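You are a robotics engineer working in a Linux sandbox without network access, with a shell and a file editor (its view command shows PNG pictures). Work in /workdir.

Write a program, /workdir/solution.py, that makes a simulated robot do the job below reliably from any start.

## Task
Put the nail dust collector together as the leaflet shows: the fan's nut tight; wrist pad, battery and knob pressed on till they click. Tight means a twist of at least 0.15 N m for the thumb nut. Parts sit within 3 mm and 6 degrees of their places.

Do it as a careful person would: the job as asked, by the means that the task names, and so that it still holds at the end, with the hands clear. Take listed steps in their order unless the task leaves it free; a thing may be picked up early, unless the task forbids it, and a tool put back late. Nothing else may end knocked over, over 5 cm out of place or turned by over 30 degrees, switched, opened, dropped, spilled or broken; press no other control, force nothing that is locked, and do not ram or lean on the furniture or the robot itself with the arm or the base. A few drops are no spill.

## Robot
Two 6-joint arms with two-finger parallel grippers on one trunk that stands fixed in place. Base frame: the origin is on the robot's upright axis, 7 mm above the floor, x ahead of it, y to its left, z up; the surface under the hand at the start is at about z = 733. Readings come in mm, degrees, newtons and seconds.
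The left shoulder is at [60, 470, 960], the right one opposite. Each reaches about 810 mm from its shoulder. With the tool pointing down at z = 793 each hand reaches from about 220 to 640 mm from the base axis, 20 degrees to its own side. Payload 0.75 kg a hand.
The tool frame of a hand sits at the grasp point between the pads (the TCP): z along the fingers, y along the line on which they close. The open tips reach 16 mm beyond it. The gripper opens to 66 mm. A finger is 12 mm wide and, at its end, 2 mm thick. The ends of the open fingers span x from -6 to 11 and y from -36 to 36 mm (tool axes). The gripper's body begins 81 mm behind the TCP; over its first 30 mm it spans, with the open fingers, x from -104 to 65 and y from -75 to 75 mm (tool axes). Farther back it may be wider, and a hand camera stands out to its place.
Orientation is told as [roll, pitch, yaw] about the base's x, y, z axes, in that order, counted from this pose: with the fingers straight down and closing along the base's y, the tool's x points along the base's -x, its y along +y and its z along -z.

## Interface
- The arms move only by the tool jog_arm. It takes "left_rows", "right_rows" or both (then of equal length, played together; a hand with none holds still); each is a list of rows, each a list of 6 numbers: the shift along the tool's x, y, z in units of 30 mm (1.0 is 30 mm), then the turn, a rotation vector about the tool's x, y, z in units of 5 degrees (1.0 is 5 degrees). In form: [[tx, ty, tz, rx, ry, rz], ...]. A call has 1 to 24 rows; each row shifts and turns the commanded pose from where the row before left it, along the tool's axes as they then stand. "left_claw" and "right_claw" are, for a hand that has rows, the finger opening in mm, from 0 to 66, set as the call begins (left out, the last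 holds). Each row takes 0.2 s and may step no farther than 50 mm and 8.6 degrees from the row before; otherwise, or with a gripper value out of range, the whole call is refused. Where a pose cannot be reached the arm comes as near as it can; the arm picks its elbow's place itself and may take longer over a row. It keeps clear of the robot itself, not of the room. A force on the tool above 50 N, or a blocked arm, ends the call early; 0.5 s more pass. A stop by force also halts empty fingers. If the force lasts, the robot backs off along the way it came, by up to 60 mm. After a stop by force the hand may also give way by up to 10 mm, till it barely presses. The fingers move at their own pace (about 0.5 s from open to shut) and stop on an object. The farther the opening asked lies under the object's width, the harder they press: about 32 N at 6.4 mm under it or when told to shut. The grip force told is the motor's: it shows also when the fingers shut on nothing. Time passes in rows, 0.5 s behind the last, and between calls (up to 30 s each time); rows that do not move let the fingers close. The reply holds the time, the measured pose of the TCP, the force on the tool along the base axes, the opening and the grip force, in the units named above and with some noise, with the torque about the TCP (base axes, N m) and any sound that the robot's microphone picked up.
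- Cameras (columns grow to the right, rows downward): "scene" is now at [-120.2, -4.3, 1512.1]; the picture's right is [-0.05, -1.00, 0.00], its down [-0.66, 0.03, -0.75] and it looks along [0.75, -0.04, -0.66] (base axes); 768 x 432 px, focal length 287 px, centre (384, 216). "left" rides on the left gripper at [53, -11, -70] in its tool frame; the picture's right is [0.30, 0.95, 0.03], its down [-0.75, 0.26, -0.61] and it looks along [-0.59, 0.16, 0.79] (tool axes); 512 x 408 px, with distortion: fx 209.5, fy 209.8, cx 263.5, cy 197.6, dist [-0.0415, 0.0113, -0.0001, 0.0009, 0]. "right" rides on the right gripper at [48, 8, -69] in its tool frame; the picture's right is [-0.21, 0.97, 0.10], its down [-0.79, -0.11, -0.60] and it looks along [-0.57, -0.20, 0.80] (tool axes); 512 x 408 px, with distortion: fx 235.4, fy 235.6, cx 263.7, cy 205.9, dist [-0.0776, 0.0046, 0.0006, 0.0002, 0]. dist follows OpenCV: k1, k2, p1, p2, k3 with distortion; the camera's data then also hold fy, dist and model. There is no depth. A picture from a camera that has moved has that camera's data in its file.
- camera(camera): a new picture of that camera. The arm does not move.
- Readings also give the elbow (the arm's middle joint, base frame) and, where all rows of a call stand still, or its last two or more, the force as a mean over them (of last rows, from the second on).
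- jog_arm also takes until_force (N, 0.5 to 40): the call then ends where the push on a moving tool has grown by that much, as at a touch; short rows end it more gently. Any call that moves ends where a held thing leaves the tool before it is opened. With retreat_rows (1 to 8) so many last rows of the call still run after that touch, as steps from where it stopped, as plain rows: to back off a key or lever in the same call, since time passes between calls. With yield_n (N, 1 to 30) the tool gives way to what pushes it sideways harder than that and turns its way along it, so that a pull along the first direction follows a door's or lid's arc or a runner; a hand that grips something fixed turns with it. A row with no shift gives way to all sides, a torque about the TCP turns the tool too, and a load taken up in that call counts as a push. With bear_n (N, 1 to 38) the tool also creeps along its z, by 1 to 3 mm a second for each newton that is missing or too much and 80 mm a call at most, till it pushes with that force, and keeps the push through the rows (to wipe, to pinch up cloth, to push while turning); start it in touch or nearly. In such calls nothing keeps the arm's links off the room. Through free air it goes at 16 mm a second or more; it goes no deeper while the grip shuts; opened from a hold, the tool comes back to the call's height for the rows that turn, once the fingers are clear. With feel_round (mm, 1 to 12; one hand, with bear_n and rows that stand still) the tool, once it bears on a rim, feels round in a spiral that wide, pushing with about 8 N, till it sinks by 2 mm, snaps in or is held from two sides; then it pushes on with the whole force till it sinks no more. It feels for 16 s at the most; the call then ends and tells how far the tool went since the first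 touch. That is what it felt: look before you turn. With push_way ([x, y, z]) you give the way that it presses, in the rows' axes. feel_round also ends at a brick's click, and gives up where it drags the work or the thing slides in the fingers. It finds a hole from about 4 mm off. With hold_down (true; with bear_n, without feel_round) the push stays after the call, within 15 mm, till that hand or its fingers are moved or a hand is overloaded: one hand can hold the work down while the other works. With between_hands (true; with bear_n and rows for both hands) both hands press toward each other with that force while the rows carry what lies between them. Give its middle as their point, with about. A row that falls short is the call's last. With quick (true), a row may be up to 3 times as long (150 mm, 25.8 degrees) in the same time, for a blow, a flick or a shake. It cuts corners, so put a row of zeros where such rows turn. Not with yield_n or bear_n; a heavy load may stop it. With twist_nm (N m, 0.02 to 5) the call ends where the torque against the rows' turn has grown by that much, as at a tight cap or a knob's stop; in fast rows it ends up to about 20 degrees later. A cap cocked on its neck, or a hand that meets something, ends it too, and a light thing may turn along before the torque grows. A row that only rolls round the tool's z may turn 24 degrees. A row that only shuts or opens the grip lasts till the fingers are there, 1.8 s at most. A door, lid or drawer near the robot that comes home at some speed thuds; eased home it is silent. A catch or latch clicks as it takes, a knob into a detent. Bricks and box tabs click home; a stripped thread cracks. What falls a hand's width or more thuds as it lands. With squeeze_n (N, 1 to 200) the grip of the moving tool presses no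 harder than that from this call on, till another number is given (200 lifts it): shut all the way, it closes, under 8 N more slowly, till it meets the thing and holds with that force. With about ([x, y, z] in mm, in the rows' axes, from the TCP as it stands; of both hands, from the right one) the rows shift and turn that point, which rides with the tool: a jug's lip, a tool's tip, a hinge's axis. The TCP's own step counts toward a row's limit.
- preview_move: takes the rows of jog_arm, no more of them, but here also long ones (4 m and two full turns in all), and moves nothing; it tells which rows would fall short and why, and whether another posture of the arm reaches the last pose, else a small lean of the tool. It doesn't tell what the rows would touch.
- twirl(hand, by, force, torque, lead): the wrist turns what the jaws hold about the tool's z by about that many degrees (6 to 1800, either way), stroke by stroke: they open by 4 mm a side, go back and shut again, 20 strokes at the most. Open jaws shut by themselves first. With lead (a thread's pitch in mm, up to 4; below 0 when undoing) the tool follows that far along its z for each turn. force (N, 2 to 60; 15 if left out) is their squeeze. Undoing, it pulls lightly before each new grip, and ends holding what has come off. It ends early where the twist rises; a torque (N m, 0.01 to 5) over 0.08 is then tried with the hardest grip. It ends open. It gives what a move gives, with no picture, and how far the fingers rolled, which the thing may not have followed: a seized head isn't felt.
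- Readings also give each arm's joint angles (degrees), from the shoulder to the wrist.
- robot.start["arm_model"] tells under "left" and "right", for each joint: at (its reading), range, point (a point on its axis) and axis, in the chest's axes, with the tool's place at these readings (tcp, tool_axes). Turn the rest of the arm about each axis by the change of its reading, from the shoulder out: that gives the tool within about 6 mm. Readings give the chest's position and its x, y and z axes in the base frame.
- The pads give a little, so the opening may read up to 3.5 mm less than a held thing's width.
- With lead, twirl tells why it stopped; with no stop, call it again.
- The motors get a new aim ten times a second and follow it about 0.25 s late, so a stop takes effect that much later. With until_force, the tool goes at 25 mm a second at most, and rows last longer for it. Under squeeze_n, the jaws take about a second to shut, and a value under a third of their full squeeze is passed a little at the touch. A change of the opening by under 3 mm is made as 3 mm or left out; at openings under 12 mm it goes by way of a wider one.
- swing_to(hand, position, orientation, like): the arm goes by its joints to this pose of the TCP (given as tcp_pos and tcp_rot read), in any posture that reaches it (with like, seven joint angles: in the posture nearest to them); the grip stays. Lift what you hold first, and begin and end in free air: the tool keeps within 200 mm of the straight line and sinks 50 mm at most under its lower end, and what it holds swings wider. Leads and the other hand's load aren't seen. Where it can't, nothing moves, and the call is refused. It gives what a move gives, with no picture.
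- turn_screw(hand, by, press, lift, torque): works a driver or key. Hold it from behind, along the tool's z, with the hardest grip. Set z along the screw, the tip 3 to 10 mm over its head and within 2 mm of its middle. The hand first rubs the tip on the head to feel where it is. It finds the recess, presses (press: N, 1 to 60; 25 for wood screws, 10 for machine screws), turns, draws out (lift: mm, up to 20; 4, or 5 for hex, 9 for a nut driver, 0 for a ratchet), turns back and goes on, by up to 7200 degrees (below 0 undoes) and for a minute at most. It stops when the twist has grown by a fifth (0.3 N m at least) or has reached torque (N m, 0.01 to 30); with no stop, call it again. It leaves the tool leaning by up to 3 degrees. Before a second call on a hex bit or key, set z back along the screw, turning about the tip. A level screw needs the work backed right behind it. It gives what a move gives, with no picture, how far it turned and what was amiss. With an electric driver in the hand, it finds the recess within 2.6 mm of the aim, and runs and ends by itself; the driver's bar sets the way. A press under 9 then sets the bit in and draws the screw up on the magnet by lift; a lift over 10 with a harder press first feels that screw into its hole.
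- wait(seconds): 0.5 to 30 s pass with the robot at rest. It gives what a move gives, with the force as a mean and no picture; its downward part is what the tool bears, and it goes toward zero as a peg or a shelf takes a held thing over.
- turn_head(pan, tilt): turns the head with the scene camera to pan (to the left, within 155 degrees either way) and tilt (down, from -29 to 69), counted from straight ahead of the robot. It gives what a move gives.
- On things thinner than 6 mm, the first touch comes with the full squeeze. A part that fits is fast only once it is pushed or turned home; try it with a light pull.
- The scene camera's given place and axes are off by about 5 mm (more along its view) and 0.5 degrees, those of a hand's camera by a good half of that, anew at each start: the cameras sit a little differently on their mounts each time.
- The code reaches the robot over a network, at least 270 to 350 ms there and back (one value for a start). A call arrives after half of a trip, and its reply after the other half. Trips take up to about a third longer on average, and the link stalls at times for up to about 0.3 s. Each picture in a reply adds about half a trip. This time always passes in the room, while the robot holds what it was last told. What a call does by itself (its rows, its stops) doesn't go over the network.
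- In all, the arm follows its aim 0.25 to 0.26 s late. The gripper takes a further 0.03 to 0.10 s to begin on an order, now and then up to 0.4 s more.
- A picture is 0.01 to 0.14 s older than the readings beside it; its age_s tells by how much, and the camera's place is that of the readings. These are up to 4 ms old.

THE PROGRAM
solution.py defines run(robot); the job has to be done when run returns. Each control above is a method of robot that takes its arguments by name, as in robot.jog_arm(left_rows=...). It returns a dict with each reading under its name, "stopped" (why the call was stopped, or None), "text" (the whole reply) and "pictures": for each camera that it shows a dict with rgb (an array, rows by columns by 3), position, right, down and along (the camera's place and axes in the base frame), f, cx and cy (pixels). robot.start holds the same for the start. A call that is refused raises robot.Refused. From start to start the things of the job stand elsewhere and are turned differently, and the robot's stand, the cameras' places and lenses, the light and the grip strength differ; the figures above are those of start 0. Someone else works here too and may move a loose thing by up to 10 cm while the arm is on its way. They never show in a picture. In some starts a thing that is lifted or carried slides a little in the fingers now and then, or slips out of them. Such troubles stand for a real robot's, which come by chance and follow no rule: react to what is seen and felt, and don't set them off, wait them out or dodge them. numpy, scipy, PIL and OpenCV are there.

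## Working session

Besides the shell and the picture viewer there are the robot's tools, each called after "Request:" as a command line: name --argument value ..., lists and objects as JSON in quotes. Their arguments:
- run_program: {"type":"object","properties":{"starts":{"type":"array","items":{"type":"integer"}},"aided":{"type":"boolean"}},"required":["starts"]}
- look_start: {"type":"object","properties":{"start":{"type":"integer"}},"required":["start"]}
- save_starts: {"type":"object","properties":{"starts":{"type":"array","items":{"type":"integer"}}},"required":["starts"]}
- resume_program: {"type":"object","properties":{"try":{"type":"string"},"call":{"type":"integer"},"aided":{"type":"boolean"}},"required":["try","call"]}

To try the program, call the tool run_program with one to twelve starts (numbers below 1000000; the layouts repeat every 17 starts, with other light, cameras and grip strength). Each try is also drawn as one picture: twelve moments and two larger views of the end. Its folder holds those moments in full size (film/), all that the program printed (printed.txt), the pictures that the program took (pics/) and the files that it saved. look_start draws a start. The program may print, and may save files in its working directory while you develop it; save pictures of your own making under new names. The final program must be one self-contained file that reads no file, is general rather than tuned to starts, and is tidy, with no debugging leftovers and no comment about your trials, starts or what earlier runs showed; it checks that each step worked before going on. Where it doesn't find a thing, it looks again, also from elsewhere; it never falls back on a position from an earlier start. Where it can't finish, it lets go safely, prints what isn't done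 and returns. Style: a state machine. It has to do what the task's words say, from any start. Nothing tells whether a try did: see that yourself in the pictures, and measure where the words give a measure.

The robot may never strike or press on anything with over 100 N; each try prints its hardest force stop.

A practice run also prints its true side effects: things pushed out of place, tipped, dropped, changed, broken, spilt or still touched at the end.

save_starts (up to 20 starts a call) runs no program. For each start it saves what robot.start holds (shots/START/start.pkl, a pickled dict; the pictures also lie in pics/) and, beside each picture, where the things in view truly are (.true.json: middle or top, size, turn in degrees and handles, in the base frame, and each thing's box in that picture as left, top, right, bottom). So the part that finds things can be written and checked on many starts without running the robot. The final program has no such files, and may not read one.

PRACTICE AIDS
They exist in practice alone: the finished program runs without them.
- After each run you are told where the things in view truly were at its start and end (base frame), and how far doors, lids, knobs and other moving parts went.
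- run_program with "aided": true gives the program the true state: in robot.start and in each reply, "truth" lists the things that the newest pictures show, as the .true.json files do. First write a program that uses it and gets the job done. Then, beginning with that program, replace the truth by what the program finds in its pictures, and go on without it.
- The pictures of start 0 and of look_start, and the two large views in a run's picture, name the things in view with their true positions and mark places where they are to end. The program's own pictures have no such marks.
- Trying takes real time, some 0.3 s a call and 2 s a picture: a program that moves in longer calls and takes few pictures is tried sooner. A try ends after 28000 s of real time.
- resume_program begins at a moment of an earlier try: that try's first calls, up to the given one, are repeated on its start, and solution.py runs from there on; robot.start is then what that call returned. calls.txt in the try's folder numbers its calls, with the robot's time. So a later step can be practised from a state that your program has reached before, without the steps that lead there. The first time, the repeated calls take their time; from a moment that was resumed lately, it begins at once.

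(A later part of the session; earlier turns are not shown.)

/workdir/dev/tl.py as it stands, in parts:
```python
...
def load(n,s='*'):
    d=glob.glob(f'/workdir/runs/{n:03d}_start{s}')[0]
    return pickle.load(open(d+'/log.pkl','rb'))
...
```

```bash
cd /workdir; cat src/i_job.py
```

```text
# ---------------------------------------------------------------- the job

# Views of the base from which an arm is calibrated: distance, roll, least tilt, cant and finger opening.
CALIBRATION_VIEWS = ((210, 0, 0, 0, 66), (140, -80, 0, 15, 66), (120, -160, 20, 0, 50), (130, -30, 40, -15, 40),
                     (140, 80, 0, -15, 50), (120, 160, 40, 10, 66), (90, 40, 0, 0, 66))
LYING, TRACKED = (6, 6, 4, 4, 4, 8), (4, 4, 0.2, 0.05, 0.05, 2)


def label_up(pose, picture):
    """The pose of the lying battery, turned so that its top is the end that bears the print."""
    options = [pose, pose @ shift(z=67.5) @ turn(y=180)]
    patch = lattice((-12, -11.6, 42), (12, -11.6, 60), 1)[None]
    blues = [log_colour(picture.colours(picture.pixels(place(option, patch)))) @ TINTS[BLUE] for option in options]
    return options[int(np.argmax([np.abs(np.diff(blue)).mean() for blue in blues]))]


class Job:
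    """Each state is a method that returns the next one. A Setback leads to recover."""

    def __init__(self, robot):
        self.robot = robot
        self.calibration = Calibration(robot.start)
        self.arms = [Arm(robot, side, self.calibration) for side in SHOULDERS]
        self.bench = Bench()
        self.planner = Planner(self.arms, self.bench)
        self.order = list(PARTS)
        self.fastened = set()
        self.setbacks = Counter()
        self.arm, self.name = self.arms[0], 'base'
        self.plan = self.held = self.stops = None
        self.pictures = []

    def run(self, state):
        while state:
            note('==', state.__name__, self.name, self.arm.side); snapshot(self, state)  #DEV
            try:
                state = state()
            except (Setback, self.robot.Refused) as setback:
                print(f'{self.name}: {setback}')
                note('SETBACK', setback)  #DEV
                self.setbacks[self.name] += 1
                state = self.recover if self.setbacks[self.name] < 4 else None

    # ---- helpers

    @property
    def part(self):
        return PARTS[self.name]

    def middle(self, name):
        return place(self.bench.poses[name], SHAPES[name].cloud()).mean(0)

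    def travel(self, joints, opening=None):
        arm, cloud, ignored = self.arm, hand_cloud(max(self.arm.opening, opening or 0)), ()
        if self.held:
            cloud, ignored = np.vstack([cloud, place(inverse(self.held.pose), self.part.shape.cloud())]), (self.name,)
        if not arm.aim_known:
            arm.swing(np.clip(arm.joints + (0, -3, 0, 0, 3, 0), *JOINT_RANGE))
        arm.glide(self.planner.path(arm, joints, cloud, *ignored), 22 if self.held else 32, opening)

    def use(self, arm):
        """Only one arm is out over the table at a time."""
        if arm is not self.arm:
            self.park()
            self.arm = arm

    def park(self):
        if np.abs(self.arm.aim - self.arm.home).max() > 0.1:
            self.travel(self.arm.home, 66)

    def look_over_table(self, *known):
        self.park()
        shot = self.robot.camera(camera='scene')['pictures']['scene']
        picture = Picture(shot, self.calibration.to_work(shot_pose(shot)))
        self.bench.survey(picture, known)
        keep(picture.pose, dict(self.bench.poses))  #DEV

    def view(self, point, distance, sideways=0.0):
        options = [(*self.planner.viewpoint(arm, point, distance, sideways), arm) for arm in self.arms]
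        cost, joints, arm = min(options, key=lambda option: option[0] + 2 * (option[2] is not self.arm))
        if not np.isfinite(cost):
            raise Setback('no place to look from')
        self.use(arm)
        self.travel(joints, 66)
        return arm.look()

    def screens(self, name):
        """What may hide the named thing: the assembly and what the hand holds."""
        found = [(SHAPES[other], self.bench.poses[other]) for other in self.bench.fitted
                 if other != name and (name, other) != ('base', 'duct')]
        if self.held and name != self.name:
            found.append((self.part.shape, self.arm.tool @ inverse(self.held.pose)))
        return found

    def recognise(self, name, picture, near, slack=LYING):
        """The best match for the part within a hand's length of a point, if it is good enough."""
        shape, screens = self.bench.look_of(name), self.screens(name)[-1:] if self.held else ()
        guesses = [self.bench.poses[name]] if name in self.bench.poses else []
        for rest in PARTS[name].rests:
            found = [pose for _, pose in search(picture, shape, *rest, near, 130, 5, likely_floor(name))]
            guesses += found + [found[0] @ inverse(rest.pose) @ turn(z=yaw) @ rest.pose for yaw in range(90, int(rest.period), 90)]
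        best = max((fit(shape, guess, [picture], slack, (10, 8, 6, 4, 3, 2, 2), screens) for guess in guesses),
                   key=lambda match: match.count * (match.share - 0.35))
        whole = len(shape.seen_from(best.pose, picture.eye)[0])
        note('recognise', name, best.share, best.count, whole, between(np.eye(4), best.pose), 'moved', length(best.pose[:2, 3] - near[:2])); keep(picture.pose, {name: best.pose})  #DEV
        return best if best.share > 0.48 and best.count > min(0.5 * whole, 110) else None

    def track(self, name, pictures, slack=TRACKED):
        """Refines a known pose; tells whether the newest picture still shows the thing there."""
        shape, screens = self.bench.look_of(name), self.screens(name)
        match = fit(shape, self.bench.poses[name], pictures, slack, screens=screens)
        newest = fit(shape, match.pose, pictures[-1:], (1, 1, 1, 0.5, 0.5, 0.5), (3, 2), screens)
        note('track', name, match.share, match.count, 'new', newest.share, newest.count, between(self.bench.poses[name], match.pose), between(match.pose, newest.pose)); keep(pictures[-1].pose, {name: match.pose})  #DEV
        there = newest.share > 0.4 or newest.count < 25
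        if there:
            self.bench.move(name, match.pose)
        return there

    def track_collector(self, name):
        """Refines the collector's pose by the named part of it, and seeks it if it has moved."""
        if not self.track(name, self.pictures):
            self.pictures = self.pictures[-1:]
            match = self.recognise('base', self.pictures[0], self.bench.poses['base'][:3, 3], TRACKED)
            if not match:
                raise Setback('the collector is not where it was')
            self.bench.move('base', shift(z=-match.pose[2, 3]) @ match.pose)
            self.track(name, self.pictures)

    def measure_hold(self, picture, slack):
        """Finds how the part sits in the fingers."""
        if self.arm.opening < max(1.2, self.held.width - 6):
            self.held = None
            raise Setback('it is not in the fingers')
        tool = self.arm.tool
        match = fit(self.part.shape, tool @ inverse(self.held.pose), [picture], slack, (14, 11, 8, 6, 4, 3, 2, 2),
                    self.screens(self.name), tool @ shift(PAD_MIDDLE, 0, TIP - 5))
        note('hold', match.share, match.count, between(self.held.pose, inverse(match.pose) @ tool), 'w', self.arm.opening); keep(picture.pose, {self.name: match.pose})  #DEV
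        self.held = self.held._replace(pose=inverse(match.pose) @ tool)
        self.bench.move(self.name, match.pose)

    def release(self):
        self.arm.grip(open_for(self.held))
        self.held = None
        self.arm.slide(25 * UP - 25 * self.arm.tool[:3, 2], 12)

    # ---- states

    def survey(self):
        for arm in self.arms:
            arm.swing(arm.home)
        self.robot.turn_head(pan=0, tilt=48)
        self.look_over_table()
        return self.calibrate

    def calibrate(self):
        for arm in sorted(self.arms, key=lambda arm: length((SHOULDERS[arm.side] - self.middle('base'))[:2])):
            self.use(arm)
            for distance, roll, tilt, cant, opening in CALIBRATION_VIEWS:
                cost, joints = self.planner.viewpoint(arm, self.middle('base'), distance, 0, (roll, roll - 20, roll + 20), tilt, cant)
                if not np.isfinite(cost):
                    note('no view', roll)  #DEV
                    continue
                self.travel(joints, opening)
                shot = arm.shot()
                self.calibration.add_fingers(arm.side, shot, arm.opening)
                picture = self.calibration.picture(arm.side, arm.joints, shot, arm.opening)
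                match = self.recognise('base', picture, self.middle('base'), (20, 20, 20, 4, 4, 8))
                if match:
                    match = fit(SHAPES['base'], match.pose, [picture], (20, 20, 20, 4, 4, 8), (3, 2), pivot=match.pose)
                    self.calibration.add_base(arm.side, arm.joints, picture, match)
                    self.bench.move('base', self.calibration.bases[-1])
        note('calibrated', self.calibration.table, self.calibration.scale * 208, true('base'))  #DEV
        self.bench.fitted.append('base')
        return self.choose

    def choose(self):
        """Decides which part to move next."""
        self.look_over_table(*self.bench.fitted)
        self.name = next((name for name in self.order if name not in self.bench.fitted), None)
        self.stops = None
        if 'nut' not in self.fastened and not self.planner.nut_turners(self.bench.poses['base'], 9):
            self.name, self.stops = 'base', self.planner.base_stops()
            if not self.stops:
                raise Setback('there is no free place within reach')
            goal = self.stops[0][0]
            note('base goal', between(np.eye(4), goal), self.stops[0][1], self.planner.in_the_way(goal))  #DEV
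            if self.planner.in_the_way(goal):
                self.name = self.planner.in_the_way(goal)[0]
                self.stops = [(spot @ turn(z=yaw) @ self.part.rests[0].pose, cost) for spot, cost in self.planner.spots(self.name)
                              for yaw in range(0, 360, 30) if length(spot[:3, 3] - goal[:3, 3]) > 190]
            else:
                self.stops = [stop for stop in self.stops if not self.planner.in_the_way(stop[0])]
        return self.find if self.name else None

    def find(self):
        """Measures the part from two sides with a hand camera."""
        name, bench, size = self.name, self.bench, length(np.ptp(self.part.shape.cloud(), 0)[:2]) / 2
        guesses = [self.middle(name)] if name in bench.poses else []
        for point in guesses:
            match = self.recognise(name, first := self.view(point, 95 + size, 35), point)
            if match:
                bench.move(name, label_up(match.pose, first) if name == 'battery' and match.pose[2, 2] < 0.5 else match.pose)
                self.pictures = [first, self.view(self.middle(name), 55 + size, -45)]
                if self.track(name, self.pictures, LYING):
                    return self.prepare
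        raise Setback('not found')

    def prepare(self):
        """Chooses the arm and the grasp, and whether the part has to be set down on the way."""
        if self.stops:
            self.plan = self.planner.to_table(self.name, self.stops)
        else:
            self.plan = self.planner.to_seat(self.name)
            if self.plan.cost > RELAY_COST + 2:
                stops = self.planner.relay_stops(self.name)
                relay = self.planner.to_table(self.name, stops)
                note('relay', self.plan.cost, relay.cost, len(stops))  #DEV
                if relay.cost < self.plan.cost:
                    self.plan, self.stops = relay, stops
        if not np.isfinite(self.plan.cost):
            raise Setback('no grasp reaches it')
        note('plan', self.plan.cost, self.plan.arm.side, 'tilt', float(arccos(-self.plan.grasp.pose[2, 2])), 'lean', self.plan.lean, 'at', self.plan.grasp.pose[:3, 3])  #DEV
        return self.pick

    def pick(self):
        name, (_, arm, grasp, lean) = self.name, self.plan
        if arm is not self.arm:
            self.pictures = []
        self.use(arm)

        def goal(back):
            return self.bench.poses[name] @ leaning(grasp, lean) @ shift(z=-back)

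        self.travel(arm.solve(shift(z=25) @ goal(25)), open_for(grasp))
        arm.glide([arm.solve(shift(z=10) @ goal(15))])
        for attempt in range(3):
            self.pictures = self.pictures[-2:] + [arm.look()]
            if not self.track(name, self.pictures, LYING):
                arm.slide(40 * UP, 12)
                return self.find
            miss = between(goal(0), arm.tool)
            note('miss', miss)  #DEV
            if (np.abs(miss[:3]) < (1.8, 2.5, 1.8)).all():
                break
            arm.settle(goal(0), place(goal(0), (0, 0, TIP - 3)), (1.2, 1.5, 2, 2.5))
        self.held = grasp._replace(pose=inverse(self.bench.poses[name]) @ arm.tool)
        arm.grip(0)
        arm.slide(50 * UP)
        self.measure_hold(arm.look(), (3, 3, 3, 5, 5, 5))
        note(true(name))  #DEV
        return self.set_down if self.stops else self.align

    def set_down(self):
        arm, poses = self.arm, [pose for pose, _ in self.stops]
        costs = self.planner.grasp_costs(arm, self.name, poses, [self.held], spare=1)[:, 0, 0] + [cost for _, cost in self.stops]
        if not np.isfinite(costs.min()):
            raise Setback('nowhere to set it down')
        pose = poses[costs.argmin()]
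        note('set down', costs.min(), between(np.eye(4), pose))  #DEV
        self.travel(arm.solve(shift(z=45) @ pose @ self.held.pose))
        self.measure_hold(arm.look(), (3, 3, 3, 5, 5, 5))
        goal = pose @ self.held.pose
        arm.descend(goal, goal[:3, 3], (4, 2, 1.5, 4), 6, 2)
        self.bench.move(self.name, pose)
        note(true(self.name))  #DEV
        self.release()
        self.stops = None
        return self.check if self.name == 'base' else self.choose

    def seat_tool(self):
        """The tool's pose that puts the held part on its seat."""
        costs = self.planner.seat_costs(self.arm, self.name, [self.held], spare=0.5)[:, 0]
        tools = np.array(self.planner.seats(self.name)) @ self.held.pose
        if not np.isfinite(costs.min()):
            raise Setback('it cannot be seated as it is held')
        return tools[(costs + np.abs(self.arm.solve(tools) - self.arm.joints).max(1) / 100).argmin()]

    def align(self):
        """Carries the part to where the camera sees most of its host, and measures both."""
        arm, host, goal = self.arm, self.part.host, self.seat_tool()
        tools = np.array([shift(*offset) @ shift(z=self.part.entry + height) @ goal for height in (40, 75)
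                          for offset in np.vstack([np.zeros((1, 3)), ring(8) * 50, ring(8) * 100])])
        cloud = np.vstack([hand_cloud(arm.opening), place(inverse(self.held.pose), self.part.shape.cloud())])
        tools = tools[(leeway(arm.solve(tools)) > 0) & (self.bench.clearance(tools, cloud, self.name) > 18)]
        if not len(tools):
            raise Setback('no place to look from')
        shot = self.robot.start['pictures'][arm.side]
        counts = [len(self.calibration.picture(arm.side, arm.solve(tool), shot, arm.opening).edges(
            SHAPES[host], self.bench.poses[host], 2, self.screens(host)[:-1] + [(self.part.shape, tool @ inverse(self.held.pose))])[0])
            for tool in tools]
        self.travel(arm.solve(tools[np.argmax(counts / (1 + length(tools[:, :3, 3] - goal[:3, 3]) / 300))]))
        self.pictures = [arm.look()]
        self.measure_hold(self.pictures[0], (2, 1, 2, 2, 3, 2))
        self.track_collector(host)
        return self.insert

    def insert(self):
        arm, part = self.arm, self.part

        def foot():
            return between(self.planner.seats(self.name)[0], arm.tool @ inverse(self.held.pose))

        def sink():
            for _ in range(8):
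                before = foot()[2]
                if before < 1.5 or before > part.entry - 2:
                    break
                arm.glide([arm.solve(shift(z=max(before - 8, -3)) @ goal)], 3)
                note('  sink', foot(), arm.force, true_rel(self.name))  #DEV
                if before - foot()[2] < 2:
                    break
            return foot()[2] < (part.entry - 3 if part.hold else 2)

        self.travel(arm.solve(shift(z=part.entry + 35) @ self.seat_tool()))
        for attempt in range(3):
            arm.glide([arm.solve(shift(z=part.entry + 24) @ self.seat_tool())], 5)
            self.pictures = self.pictures[:attempt == 0] + [arm.look()]
            self.measure_hold(self.pictures[-1], (2, 1, 2, 2, 3, 2))
            self.track_collector(part.host)
            goal = self.seat_tool()
            entry = shift(z=part.entry) @ goal
            point = (entry @ inverse(self.held.pose))[:3, 3]
            arm.descend(entry, point, (0.5, 2, 1, 0.4 if len(part.turns) < 3 else 10), 5, 5)
            note('  down', foot(), true_rel(self.name))  #DEV
            if sink():
                break
            arm.bear(5, feel_round=4)
            goal = shift(*(place(arm.tool @ inverse(entry), point) - point)[:2]) @ goal
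            note('  felt', foot(), true_rel(self.name))  #DEV
            if sink():
                break
            arm.slide((part.entry + 20 - foot()[2]) * UP, 4)
        keep(arm.look().pose, {self.name: arm.tool @ inverse(self.held.pose), part.host: self.bench.poses[part.host]})  #DEV
        self.bench.move(self.name, shift(z=-part.entry) @ entry @ inverse(self.held.pose))
        return self.press if part.hold == 'click' else self.let_go

    def tighten(self):
        """Winds the nut down stroke by stroke, and twists it tight while pressing the collector onto the table."""
        self.use(self.planner.nut_turners(self.bench.poses['base'])[0])
        arm = self.arm
        stands = shift(*FAN, 44.3 + TIP) @ np.array([turn(z=yaw) @ turn(y=180) @ shift(-1.7) for yaw in range(0, 360, 5)])
        stand = stands[np.abs(arm.solve(self.bench.poses['base'] @ stands)[:, 5] + 160).argmin()]
        self.travel(arm.solve(shift(z=45) @ self.bench.poses['base'] @ stand), 50)
        free = True
        for stroke in range(12):
            self.pictures = [arm.look()]
            self.track_collector('base')
            m = fit(SHAPES['nut'], self.bench.poses['base'] @ shift(*FAN, 45), self.pictures, (1, 1, 6, .1, .1, .1), (14, 10, 7, 4, 3, 2)); note('nut at', m.share, between(self.bench.poses['base'] @ shift(*FAN), m.pose)[:3]); keep(self.pictures[0].pose, {'nut': m.pose})  #DEV
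            goal = self.bench.poses['base'] @ stand
            arm.settle(goal, place(goal, (0, 0, TIP)), (0.9, 1.4, 2, 10))
            arm.grip(0)
            if free:
                free = arm.roll(165, 15, twist_nm=0.1)
                note(between(goal, arm.tool)[:3], true_rel('nut'), true('base')['yaw'], true('base')['centre'])  #DEV
            else:
                arm.follow([arm.strain(7, place(arm.tool, (0, 0, TIP)))], 3)
                note('strained', arm.force, between(goal, arm.tool)[:3])  #DEV
                arm.roll(arm.aim[5] + 46, 2, twist_nm=0.26)
                note(between(goal, arm.tool)[:3], true_rel('nut'), true('base')['yaw'], true('base')['centre'])  #DEV
                arm.relax()
                arm.grip(50)
                break
            arm.grip(50)
            arm.roll(-160)
        self.fastened.add('nut')
        arm.slide(50 * UP)
        return self.check

    def press(self):
        arm = self.arm
        for force in (15, 25, 36):
            arm.heard = ''
            arm.bear(force)
            note('press', between(self.planner.seats(self.name)[0], arm.tool @ inverse(self.held.pose)), true_rel(self.name))  #DEV
            if 'click' in arm.heard:
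                self.fastened.add(self.name)
                break
        return self.let_go

    def let_go(self):
        self.arm.relax()
        self.release()
        self.bench.fitted.append(self.name)
        return self.check

    def check(self):
        picture = self.view(self.middle(self.name), 120, 60)
        self.pictures = [picture]
        self.track_collector('base')
        match = fit(self.part.shape, self.bench.poses[self.name], [picture], (2, 2, 3, 3, 3, 5), screens=self.screens(self.name))
        note('check', match.share, match.count, between(self.bench.poses[self.name], match.pose), true_rel(self.name)); keep(picture.pose, {self.name: match.pose})  #DEV
        return self.tighten if self.name == 'nut' and 'nut' not in self.fastened else self.choose

    def recover(self):
        if self.held:
            return None
        return self.choose


def run(robot):
    job = Job(robot)
    job.run(job.survey)
```

View /workdir/start0/pics/000_scene.png

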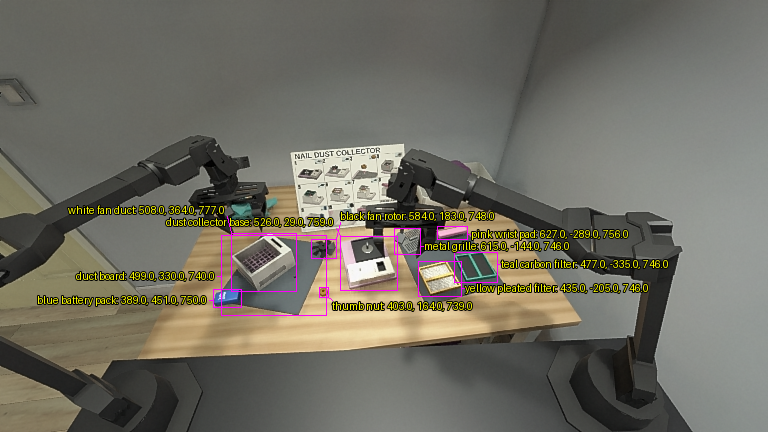

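```bash
cd /workdir; ls runs; cat dev/dv.py dev/mk.py dev/n.sh dev/ed.py; ls runs/016_start3 runs/016_start3/film; du -sh runs
```

```text
002_start0
003_start7
004_start10
004_start13
004_start3
005_start0
006_start0
007_start0
008_start0
009_start21
009_start22
009_start26
009_start29
009_start33
009_start35
010_start3
011_start3
011_start7
012_start3
013_start3
014_start3
014_start7
015_start3
015_start7
016_start10
016_start3
016_start7
from sol import *
from tl import *
np.set_printoptions(precision=2,suppress=True,linewidth=170)
def given(c):
    U,_,V=np.linalg.svd(np.c_[c['right'],c['down'],c['along']]); T=shift(*c['position']); T[:3,:3]=U@V; return T
def draw(pic,items,z=2,screens=(),g=.65,reach=2):
    im=cv2.resize(gam(np.clip(pic.rgb,0,255),g),None,fx=z,fy=z,interpolation=cv2.INTER_CUBIC)
    cs,_=cv2.findContours(cv2.resize(pic.covered,None,fx=z,fy=z,interpolation=0),cv2.RETR_LIST,1); cv2.drawContours(im,cs,-1,(0,120,255),1)
    for sh,T in items:
        P,_,off,cl=pic.edges(sh,T,reach,screens)
        for a,o,c in zip(pic.pixels(P),off,cl): cv2.circle(im,tuple((((a+.5)*z-.5)*16).astype(int)),20,(0,230,0) if c>.1 and abs(o)<.8 else (255,0,0),-1,cv2.LINE_AA,4)
    return im
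def crop(im,pic,P,z,w):
    u=(pic.pixels(np.array(P,float))*z).astype(int); im=cv2.copyMakeBorder(im,w,w,w,w,0); u=np.clip(u,0,np.array(im.shape[1::-1])-2*w)
    return im[u[1]:u[1]+2*w,u[0]:u[0]+2*w]
def geofit(build,g,free,views,reaches=(5,4,3,3,2,2,2),sig=2.,pose_sig=(.4,.4,.4,.5,.5,3)):
    """views: list of [picture,pose,screens]; fits geometry g and a small pose change per view"""
    g=dict(g); g0=dict(g); n=len(free); P0=[v[1] for v in views]
    for reach in reaches:
        sh=build(**g); ds=[build(**{**g,k:g[k]+.01}) for k in free]; N=n+6*len(views); H=np.zeros((N,N)); b=np.zeros(N); st=[]
        for i,(pic,T,scr) in enumerate(views):
            P,S,off,cl=pic.edges(sh,T,reach,scr); I=list(range(n))+list(range(n+6*i,n+6*i+6))
            W=1/np.square(pose_sig); H[I[n:],I[n:]]+=W; b[I[n:]]-=W*between(P0[i],T)
            if len(P)<5: continue
            cols=[]
            for d in ds:
                Q=d.seen_from(T,pic.eye)[0]; D=Q[None]-P[:,None]; j=length(D).argmin(1); D=D[np.arange(len(P)),j]; D[length(D)>.1]=0; cols.append((D*S).sum(1)/.01)
            J=np.c_[np.array(cols).T,S@T[:3,:3],np.radians(np.cross(P-T[:3,3],S))@T[:3,:3]]; w=cl/(1+(off/(.35*reach))**2)**2
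            H[np.ix_(I,I)]+=J.T@(J*w[:,None]); b[I]+=J.T@(w*off); st.append(np.mean((abs(off)<.8)&(cl>.1)))
        for j,k in enumerate(free): H[j,j]+=1/sig**2; b[j]-=(g[k]-g0[k])/sig**2
        x=np.linalg.solve(H,b)
        for j,k in enumerate(free): g[k]+=x[j]
        for i,v in enumerate(views): v[1]=v[1]@nudge(x[n+6*i:n+6*i+6])
    print(np.array(st),', '.join(f'{k}={v:.1f}' for k,v in g.items())); return g
import io,zlib,sol
class Dummy:
    class Refused(Exception): pass
def states(n,s): return pickle.load(open(f'/workdir/runs/{n:03d}_start{s}/states.pkl','rb'))
def job_at(n,s,call,state=None):
    S=states(n,s); key=[k for k in S if k[0]<=call and state in(None,k[1])][-1]
    class U(pickle.Unpickler):
        def persistent_load(s,i): return Dummy() if i=='robot' else None if i=='rgb' else getattr(sol,i)
    return U(io.BytesIO(zlib.decompress(S[key]))).load()[0]
def picture_at(L,i,job):
    side=L[i][1]['camera']; S=L[i][2]['pictures'][side]
    if side=='scene': return Picture(S,job.calibration.to_work(shot_pose(S)))
    o=[x[2] for x in L[:i] if 'left_tcp_pos' in x[2]][-1]
    return job.calibration.picture(side,backward(side,read_pose(o[side+'_tcp_pos'],o[side+'_tcp_rot'])),S,o[side+'_grip_width'])
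"""mk.py run start call... : pictures with marks"""
from dv import *
import sys
def marked(L,i,z=2):
    while L[i][0]!='camera': i-=1
    S=L[i][2]['pictures'][L[i][1]['camera']]; M=L[i][2].get('marks',[]); poses={}
    for cam,p in M: poses.update(p)
    return draw(Picture(S,M[-1][0] if M else np.eye(4)),[(SHAPES[k],T) for k,T in poses.items()],z)
if __name__=='__main__':
    L=load(int(sys.argv[1]),sys.argv[2]); I=[int(x) for x in sys.argv[3:]]
    sheet([marked(L,i) for i in I],2 if len(I) in(2,4) else min(3,len(I)),'a.png',I,(512,408) if len(I)>4 or len(I)==3 else (640,510))
#!/bin/bash
# n.sh run start from to [pattern]
awk -v a=${3:-0} -v b=${4:-99999} '$1+0>=a && $1+0<=b' /workdir/runs/$(printf %03d $1)_start$2/notes.txt | grep -E "${5:-.}" | sed -E 's/\[ +/[/g; s/ +/ /g; s/array//g; s/np.float64//g; s/\. /. /g' | sed -E "s/; the commanded.*//; s/'TRUE', /T/; s/-0\. /0 /g; s/0\. /0 /g" | cut -c1-${W:-190}
import re
def sub(f,a,b,n=1):
    p='/workdir/src/'+f; s=open(p).read(); assert s.count(a)==n,(f,a[:60],s.count(a)); open(p,'w').write(s.replace(a,b))
def redef(f,new):
    """replaces the def/class of the same name and indent"""
    p='/workdir/src/'+f; s=open(p).read(); new=new.strip('\n'); ind,kind,name=re.match(r'( *)(def|class) (\w+)',new).groups()
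    m=re.findall(rf'^{ind}{kind} {name}\b.*\n(?:(?:\n)*{ind} +.*\n)*',s,re.M); assert len(m)==1,(name,len(m)); open(p,'w').write(s.replace(m[0],new+'\n'))
def drop(f,name,ind=''):
    p='/workdir/src/'+f; s=open(p).read(); m=re.findall(rf'^{ind}(?:def|class) {name}\b.*\n(?:(?:\n)*{ind} +.*\n)*\n*',s,re.M); assert len(m)==1,(name,len(m)); open(p,'w').write(s.replace(m[0],''))
runs/016_start3:
calls.txt
film
film.png
log.pkl
notes.txt
pics
printed.txt
solution.py
states.pkl

runs/016_start3/film:
00_0s.png
01_26s.png
02_52s.png
03_76s.png
04_101s.png
05_134s.png
06_169s.png
07_212s.png
08_269s.png
09_334s.png
10_415s.png
11_472s.png
952M	runs
```

```bash
cd /workdir/dev; W=150 ./n.sh 16 7 0 9999 | grep -v "moved 0\|moved 1" | cut -c1-150 | sed -n 14,150p; cat tl.py
```

```text
27 no view 160
29 recognise base 0.94 287 361 [370.3 -103. 0 -0.2 0.1 108. ] moved 23.12
29 calibrated 745.44 200.82 {'name': 'dust collector base', 'centre': [368.0, -100.0, 772.0], 'size': [201.0, 152.0, 52.0], 'yaw': 108.0, 'tilt': 0, '
29 == choose base left
32 == find rotor left
34 recognise rotor 0.86 161 161 [589.6 147.1 5.6 -0.3 -0.2 40.9] moved 4.61
36 track rotor 0.85 320 new 0.84 159 [0 0.2 0.8 0 0 0 ] [0 0.1 0.2 0 0 0 ]
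36 == prepare rotor left
36 plan 4.36 left tilt 40.00 lean 0 at [-4.1 4.1 29.6]
36 == pick rotor left
40 track rotor 0.82 468 new 0.71 148 [0 0.1 0.4 0.1 0.1 0 ] [-0.1 -0.1 0 0 0 0 ]
40 miss [-8.8 -0.5 -22.9 0.3 -0.5 0 ]
42 settled 2 [-0.4 0.8 -0.6 -0.1 -0.8 0.4]
43 track rotor 0.78 433 new 0.76 126 [0 0.1 0.1 0.1 0 0 ] [0 0 0 0.1 0 0 ]
43 miss [1. 0.7 0.2 -0.2 -1. -0.4]
46 hold 0.71 107 [-0.5 -0.7 1.1 0.4 -0.1 0 ] w 31.40
46 {'name': 'black fan rotor', 'centre': [577.0, 144.0, 809.0], 'size': [84.0, 85.0, 19.0], 'yaw': 143.0, 'tilt': 0, 'foot_top_z': [800.0, 819.0]}
46 == align rotor left
49 hold 0.66 107 [-0.2 0 0.2 0.3 0.6 0.4] w 31.40
49 track base 0.88 163 new 0.95 162 [0.8 0.5 0.1 0 0 0 ] [0.2 0 0.3 -0.3 -0.1 0.1]
49 == insert rotor left
52 hold 0.71 107 [0 0.1 0 0.4 0.3 0.3] w 31.40
52 track base 0.72 265 new 0.99 79 [-0.2 -0.6 0.1 0 0 -0.3] [0 0 0.3 -0.1 0 0.1]
58 settled 5 [-0.1 -0.2 -2.9 0 -0.1 -0.3]
59 down [-0.7 -0.3 29.9 0 -0.1 -120.2] (T([-39. , 10.5, 61.1]), -19.0, 1)
60 bear 5 {'feel_round': 4} [-4.9 2.2 6.8] 
61 felt [0.3 -9.6 -0.2 -0.1 -0.2 -121.2] (T([-38.6, 11.9, 32.1]), -14.0, 0)
62 == let_go rotor left
65 == check rotor left
67 track base 0.59 128 new 0.60 128 [1.9 0.6 0 0 0 2.3] [0 0 -0.4 0 -0.2 0.1]
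67 check 0.23 153 [0.6 0 1.1 -1.1 1.9 -0.6] (T([-39. , 10.9, 32.1]), -20.0, 0)
67 == choose rotor left
70 == find nut left
72 recognise nut 0.88 74 74 [382.6 131.6 3.9 -0.2 -0.3 0 ] moved 6.50
74 track nut 0.85 149 new 0.82 76 [-0.6 0.3 2.7 0.6 -1.3 0 ] [-0.1 0 0 0 0 0 ]
74 == prepare nut left
74 plan 4.61 left tilt 40.00 lean 0 at [-4.7 -1.3 19.9]
74 == pick nut left
77 track nut 0.87 215 new 0.95 66 [-0.1 0.1 -0.5 0.1 0.7 0 ] [0 0 0 0 0.1 0 ]
77 miss [-7.7 -3.5 -25.6 0.6 -0.7 -0.7]
80 settled 3 [0.1 0.1 -0.4 0.3 0.4 -0.7]
81 track nut 0.87 203 new 0.87 62 [-0.2 0 0.2 0 0.4 0 ] [0 0 0.1 0 0 0 ]
81 miss [0.2 0.1 0.6 0.3 0 0.7]
84 hold 0.70 37 [-0.5 0 0.8 0.7 4.7 -0.5] w 22.90
84 {'name': 'thumb nut', 'centre': [375.0, 126.0, 804.0], 'size': [26.0, 26.0, 12.0], 'yaw': 127.0, 'tilt': 0, 'foot_top_z': [798.0, 810.0]}
84 == align nut left
86 hold 0.76 37 [0.1 0 -0.1 0.2 -0.1 -0.2] w 22.90
86 track base 0.43 198 new 0.46 200 [0 -2.5 0 0 0 0 ] [0 0.1 0.4 0 0.3 0 ]
86 == insert nut left
89 hold 0.70 37 [0 0.1 -0.1 0.2 -0.3 -0.1] w 22.90
89 track base 0.84 336 new 0.88 133 [0 -6.1 0.2 0 0 0 ] [0.1 0 0.3 -0.2 0 0 ]
102 settled 11 [-0.1 -1. -0.6 -1.8 -1. -0.9]
103 down [-0.2 -0.1 11.4 2.6 0.3 179.6] (T([-37.3, 12.5, 60 ]), -54.0, 3)
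104 bear 5 {'feel_round': 4} [6.1 -12.1 5.8] 
105 felt [2.2 8.6 7.5 4. 1.1 178.5] (T([-37.5, 11.8, 55.9]), -54.0, 0)
106 sink [-0.4 8.2 7.3 0.6 0.6 179.8] [-4.7 10.4 5.5] (T([-38.5, 12.2, 55.9]), -52.0, 0)
107 == let_go nut left
110 == check nut left
112 track base 0.50 137 new 0.53 129 [0.9 -0.6 0 0 0 -1. ] [-0.1 0 -0.4 0 -0.2 0 ]
112 check 0.17 76 [-0.1 -0.4 -0.1 0.2 0 0 ] (T([-38.5, 12.2, 55.9]), -52.0, 0)
112 == tighten nut left
117 track base 0.42 205 new 0.45 200 [0 0.1 -0.2 0 0 -0.3] [0.1 0.1 -0.4 0 0.2 0 ]
117 nut at 0.25 [-1.1 0.2 47.3]
122 settled 5 [0.6 -0.5 -1.5 0.8 -0.3 0.1]
124 roll 165 {'twist_nm': 0.1} 35.28 [4. -5. -5.] 22.90 | stopped in row 14 (right hand): the torque grew by the amount asked
125 [-1.7 -3.9 2.3] (T([-37.5, 12.2, 54.8]), 110.0, 0) 111.00 [375.0, -91.0, 772.0]
128 track base 0.84 126 new 0.86 127 [3.3 -1.2 0.1 0 0 1.9] [-0.1 0.2 0 0.3 0 0 ]
128 nut at 0.82 [-0.2 0 48.7]
132 settled 4 [0.7 0.1 0.3 0.7 -1.3 -0.1]
134 strained [0.8 1.7 12.8] [0.3 0.3 -0.4]
135 roll -116.69 {'twist_nm': 0.26} -116.80 [24. -16. 3.] 23.30 
135 [-0.5 -1.7 0.2] (T([-37.8, 11.2, 54.8]), 74.0, 0) 111.00 [375.0, -91.0, 772.0]
138 == check nut right
140 track base 0.86 209 new 0.89 201 [0.2 0.3 -0.1 0 0 0.6] [0.1 0 -0.4 0.1 0 0 ]
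140 check 0.69 75 [-1.8 0.2 2.8 0.1 0.4 0 ] (T([-38.8, 11.6, 54.8]), 74.0, 0)
140 == choose nut right
143 == find duct right
146 recognise duct 0.96 344 360 [497.4 350.5 5.6 -0.5 0.1 139. ] moved 8.13
148 track duct 0.97 670 new 0.98 323 [0 -0.1 0.2 -0.2 -0.1 0 ] [-0.1 0.1 0.3 0.1 0 0 ]
148 == prepare duct left
148 plan 4.00 left tilt 40.00 lean 0 at [5. -56.5 66.6]
148 == pick duct left
151 track duct 0.92 914 new 0.82 242 [0.3 0.2 -0.1 0.3 -0.2 0 ] [0.3 -0.2 0.3 0.1 0 -0.1]
151 miss [4.1 2. -19.1 -0.3 -0.2 0.1]
156 settled 5 [0.8 -0.8 -0.5 -1.2 0 -1.1]
157 track duct 0.80 803 new 0.73 236 [0.4 0 0.1 0 -0.4 0.1] [0.1 -0.2 0.2 0.1 0.1 -0.1]
157 miss [0.2 -0.2 1.2 -1.5 1.2 0.3]
160 hold 0.73 214 [-0.2 -0.6 0.1 0.2 -0.3 0 ] w 29.60
160 {'name': 'white fan duct', 'centre': [491.0, 338.0, 834.0], 'size': [117.0, 139.0, 74.0], 'yaw': 139.0, 'tilt': 0, 'foot_top_z': [797.0, 872.0]}
160 == align duct left
163 hold 0.73 214 [0.1 0.2 0 0 -0.1 0 ] w 29.60
163 track base 0.94 62 new 0.94 62 [-0.5 0.9 0 0 0 -0.1] [0 0 0 0 0 -0.]
163 == insert duct left
166 hold 0.73 214 [0 -0.1 0 0 0 0 ] w 29.60
166 track base 0.98 59 new 0.96 25 [0.2 -0.5 0 0 0 0.2] [0.1 0 0.1 0 0 -0.1]
178 settled 11 [-0.2 0.4 0.6 -1.3 -1.1 0.1]
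179 down [-0.7 -0.8 7.1 -0.5 1.7 0.2] (T([-38. , -0.9, 64.2]), 0.0, 2)
180 bear 5 {'feel_round': 4} [1.5 -1.8 -1.1] | stopped in row 4 (left hand): it sank and bears again, or is held from two sides
181 felt [-3.7 -0.3 0 1.3 2.3 1.9] (T([-38.2, -4.2, 60 ]), 0.0, 3)
182 == let_go duct left
185 == check duct left
187 track base 0.41 293 new 0.45 293 [2.1 0.3 0 0 0 1.4] [-0.3 0.3 0.4 -0.1 0.4 -0.1]
187 check 0.84 282 [-0.3 1.3 2.5 3. -0.2 -1.5] (T([-38.2, -4.2, 60 ]), 0.0, 3)
187 == choose duct left
190 == find teal filter left
193 recognise teal filter 0.91 270 270 [385.4 -342.9 5.3 -0.5 -0.4 14. ] moved 6.45
195 track teal filter 0.92 498 new 0.95 228 [-0.1 0.2 0.5 0.6 0.1 0.1] [0 0 0.1 0.1 0 0 ]
195 == prepare teal filter right
195 plan 1.47 right tilt 10.00 lean 0 at [5.1 0 24.4]
195 == pick teal filter right
198 track teal filter 0.89 703 new 0.83 207 [-0.3 0 0.2 -0.1 0.1 0 ] [-0.1 0.1 0 -0.1 0.1 0 ]
198 miss [1.9 1. -23.1 -0.2 0.4 -0.2]
203 settled 5 [0.3 0.5 -0.9 -0.1 0.8 -0.2]
204 track teal filter 0.77 628 new 0.86 194 [0 0 -0.1 0 -0.1 0 ] [-0.9 0 -0.1 -0.1 0.2 -0.1]
204 miss [-0.8 0.3 0.7 -0.1 0.9 0.1]
207 hold 0.84 154 [-0.9 -0.4 -0.3 -0.1 0 -0.2] w 6.30
207 {'name': 'teal carbon filter', 'centre': [379.0, -332.0, 803.0], 'size': [100.0, 100.0, 15.0], 'yaw': -166.0, 'tilt': 1, 'foot_top_z': [795.0, 811
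207 == align teal filter right
209 hold 0.86 153 [0.1 0.2 0 0.4 -0.3 0.1] w 6.30
209 track duct 0.56 206 new 0.66 206 [-1.7 -2.5 0 0 0 -0.7] [0.3 0.4 0.5 0.3 -0.3 0.1]
209 == insert teal filter right
212 hold 0.90 153 [0 0 0 0.1 0.1 0 ] w 6.30
212 track duct 0.30 128 new 0.88 43 [0.7 0.9 0 0 0 -0.2] [0.1 0 0 0 -0.1 0 ]
221 settled 8 [0.2 0 -2.4 0 0.4 -0.2]
222 down [0.3 -1.3 29. 0.6 0.1 -0.1] (T([-37.7, 5.6, 97.3]), -179.0, 0)
223 sink [0.7 0.9 18.4 0.5 -0.3 0.2] [1.9 2.3 1.1] (T([-38. , 7.9, 86.9]), -179.0, 1)
224 sink [1.7 2.5 7.4 0.4 -0.2 0 ] [2.1 0.6 1.8] (T([-36.3, 9.5, 76.6]), -179.0, 0)
225 sink [1.2 1.7 3.1 0.3 -0.1 -0.1] [-1.9 -0.5 18.6] (T([-36.6, 8.5, 71.4]), -180.0, 1)
226 sink [1.3 1.4 3.1 0.1 -0.2 -0.1] [-4.2 -2. 21.2] (T([-36.6, 8.5, 71.4]), -180.0, 1)
227 bear 5 {'feel_round': 4} [4.1 2.6 3.6] 
228 felt [-7.1 4.5 2.6 0.6 -0.1 0.5] (T([-39.9, 11.7, 72.4]), -180.0, 1)
229 sink [-6.9 3.2 2.5 -0.1 -0.2 0.1] [-0.6 1.1 16.5] (T([-39.4, 10.3, 71.4]), -180.0, 1)
232 hold 0.86 152 [-0.2 0.1 0.4 0.7 0.5 0.1] w 6.30
232 track duct 0.91 43 new 0.95 43 [0.6 3.4 0 0 0 0.5] [0.1 0 0 0 -0.1 0 ]
245 settled 11 [0.4 -0.5 2.5 1.1 -1.2 0.1]
246 down [0.4 -0.5 40.4 -1.4 -0.6 0.1] (T([-31.9, 9.5, 109.7]), -179.0, 2)
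247 bear 5 {'feel_round': 4} [1.8 3. 4.3] | stopped in row 4 (right hand): it sank and bears again, or is held from two sides
import pickle,numpy as np,cv2,glob
def load(n,s='*'):
    d=glob.glob(f'/workdir/runs/{n:03d}_start{s}')[0]
    return pickle.load(open(d+'/log.pkl','rb'))
def shots(L):
    out=[];last=L[0][2]
    for n,k,o in L:
        if 'left_tcp_pos' in o: last=o
        if n=='camera':
            c=dict(o['pictures'][k['camera']]); c['name']=k['camera']; c['state']=last; c['truth']=o.get('truth'); out.append(c)
    return out
def sheet(ims,cols,path,labels=None,size=None):
    if size is None: size=ims[0].shape[1::-1]
    w,h=size; rows=(len(ims)+cols-1)//cols
    W=np.zeros((rows*h,cols*w,3),np.uint8)
    for i,im in enumerate(ims):
        t=cv2.resize(im,(w,h),interpolation=cv2.INTER_AREA if im.shape[1]>w else cv2.INTER_CUBIC)
        if t.ndim==2: t=cv2.cvtColor(t,cv2.COLOR_GRAY2RGB)
        t=np.ascontiguousarray(t)
        cv2.putText(t,str(labels[i] if labels is not None else i),(4,16),cv2.FONT_HERSHEY_SIMPLEX,0.5,(255,0,0),1)
        W[i//cols*h:i//cols*h+h,i%cols*w:i%cols*w+w]=t
    cv2.imwrite('/workdir/pics/'+path,W[:,:,::-1])
def gam(im,g=0.7): return (255*(im/255.)**g).astype(np.uint8)
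def zoom(im,x0,y0,w,h,z=4,grid=20):
    t=cv2.resize(np.ascontiguousarray(im[y0:y0+h,x0:x0+w]),None,fx=z,fy=z,interpolation=cv2.INTER_CUBIC)
    if grid:
        for x in range(-(-x0//grid)*grid,x0+w,grid):
            X=int((x-x0+.5)*z); cv2.line(t,(X,0),(X,8),(255,0,0),1); cv2.putText(t,str(x),(X-10,20),0,0.35,(255,0,0),1)
            for y in range(-(-y0//grid)*grid,y0+h,grid): cv2.circle(t,(X,int((y-y0+.5)*z)),1,(255,0,0),-1)
        for y in range(-(-y0//grid)*grid,y0+h,grid):
            Y=int((y-y0+.5)*z); cv2.putText(t,str(y),(0,Y+4),0,0.35,(255,0,0),1)
    return t
def plots(items,cols,path,size=(420,300)):
    """items: (title, [(x,y,colour),...])"""
    ims=[]
    for title,series in items:
        w,h=size; im=np.full((h,w,3),255,np.uint8)
        X=np.concatenate([s[0] for s in series]); Y=np.concatenate([s[1] for s in series]); x0,x1,y0,y1=X.min(),X.max()+1e-9,Y.min(),Y.max()+1e-9
        f=lambda x,y:(int(40+(x-x0)/(x1-x0)*(w-50)),int(h-22-(y-y0)/(y1-y0)*(h-45)))
        for t in np.linspace(0,1,5):
            x,y=x0+t*(x1-x0),y0+t*(y1-y0); cv2.line(im,f(x,y0),f(x,y1),(225,)*3); cv2.line(im,f(x0,y),f(x1,y),(225,)*3)
            cv2.putText(im,f'{x:.3g}',(f(x,y0)[0]-18,h-6),0,.36,(0,0,0)); cv2.putText(im,f'{y:.2f}',(0,f(x0,y)[1]+4),0,.36,(0,0,0))
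        for x,y,c in series:
            for a,b in zip(x,y): cv2.circle(im,f(a,b),2,c,-1)
        ims.append(im)
    sheet(ims,cols,path,[i[0] for i in items])
```

```bash
cd /workdir/dev; python - <<'E'
from dv import *
L=load(16,7)
for t in L[0][2]['truth']: print(t)
print(L[-1][2]['text'][:1500])
E
df -h /workdir | tail -1
```

```text
{'name': 'dust collector base', 'centre': [368.0, -100.0, 772.0], 'size': [201.0, 152.0, 52.0], 'yaw': 108.0, 'tilt': 0, 'foot_top_z': [746.0, 798.0]}
{'name': 'black fan rotor', 'centre': [578.0, 143.0, 761.0], 'size': [84.0, 85.0, 19.0], 'yaw': 144.0, 'tilt': 0, 'foot_top_z': [752.0, 770.0]}
{'name': 'white fan duct', 'centre': [488.0, 333.0, 789.0], 'size': [117.0, 139.0, 74.0], 'yaw': 140.0, 'tilt': 0, 'foot_top_z': [752.0, 826.0]}
{'name': 'teal carbon filter', 'centre': [381.0, -331.0, 759.0], 'size': [100.0, 100.0, 15.0], 'yaw': -166.0, 'tilt': 0, 'foot_top_z': [752.0, 767.0]}
{'name': 'yellow pleated filter', 'centre': [425.0, -468.0, 759.0], 'size': [100.0, 100.0, 15.0], 'yaw': -77.0, 'tilt': 0, 'foot_top_z': [752.0, 767.0]}
{'name': 'metal grille', 'centre': [546.0, -219.0, 758.0], 'size': [100.0, 100.0, 15.0], 'yaw': -69.0, 'tilt': 5, 'foot_top_z': [746.0, 771.0]}
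{'name': 'thumb nut', 'centre': [378.0, 127.0, 758.0], 'size': [26.0, 26.0, 12.0], 'yaw': 135.0, 'tilt': 0, 'foot_top_z': [752.0, 764.0]}
{'name': 'pink wrist pad', 'centre': [550.0, -299.0, 767.0], 'size': [112.0, 26.0, 31.0], 'yaw': 161.0, 'tilt': 0, 'foot_top_z': [752.0, 782.0]}
{'name': 'blue battery pack', 'centre': [341.0, 181.0, 763.0], 'size': [37.0, 22.0, 65.0], 'yaw': -32.0, 'tilt': 91, 'foot_top_z': [751.0, 775.0]}
{'name': 'black speed knob', 'centre': [667.0, -406.0, 754.0], 'size': [26.0, 26.0, 17.0], 'yaw': -105.0, 'tilt': 0, 'foot_top_z': [746.0, 763.0]}
{'name': 'duct board', 'centre': [465.0, 215.0, 753.0], 'size': [265.0, 279.0, 14.0], 'yaw': -89.0, 'tilt': 0, 'foot_top_z': [746.0, 760.0]}
{'name': 'filter board', 'centre': [485.0, -379.0, 755.0], 'size': [265.0, 279.0, 18.0], 'yaw': -76.0, 'tilt': 0, 'foot_top_z': [746.0, 764.0]}
taken
/dev/vda        252G  3.0G   79G   4% /
```

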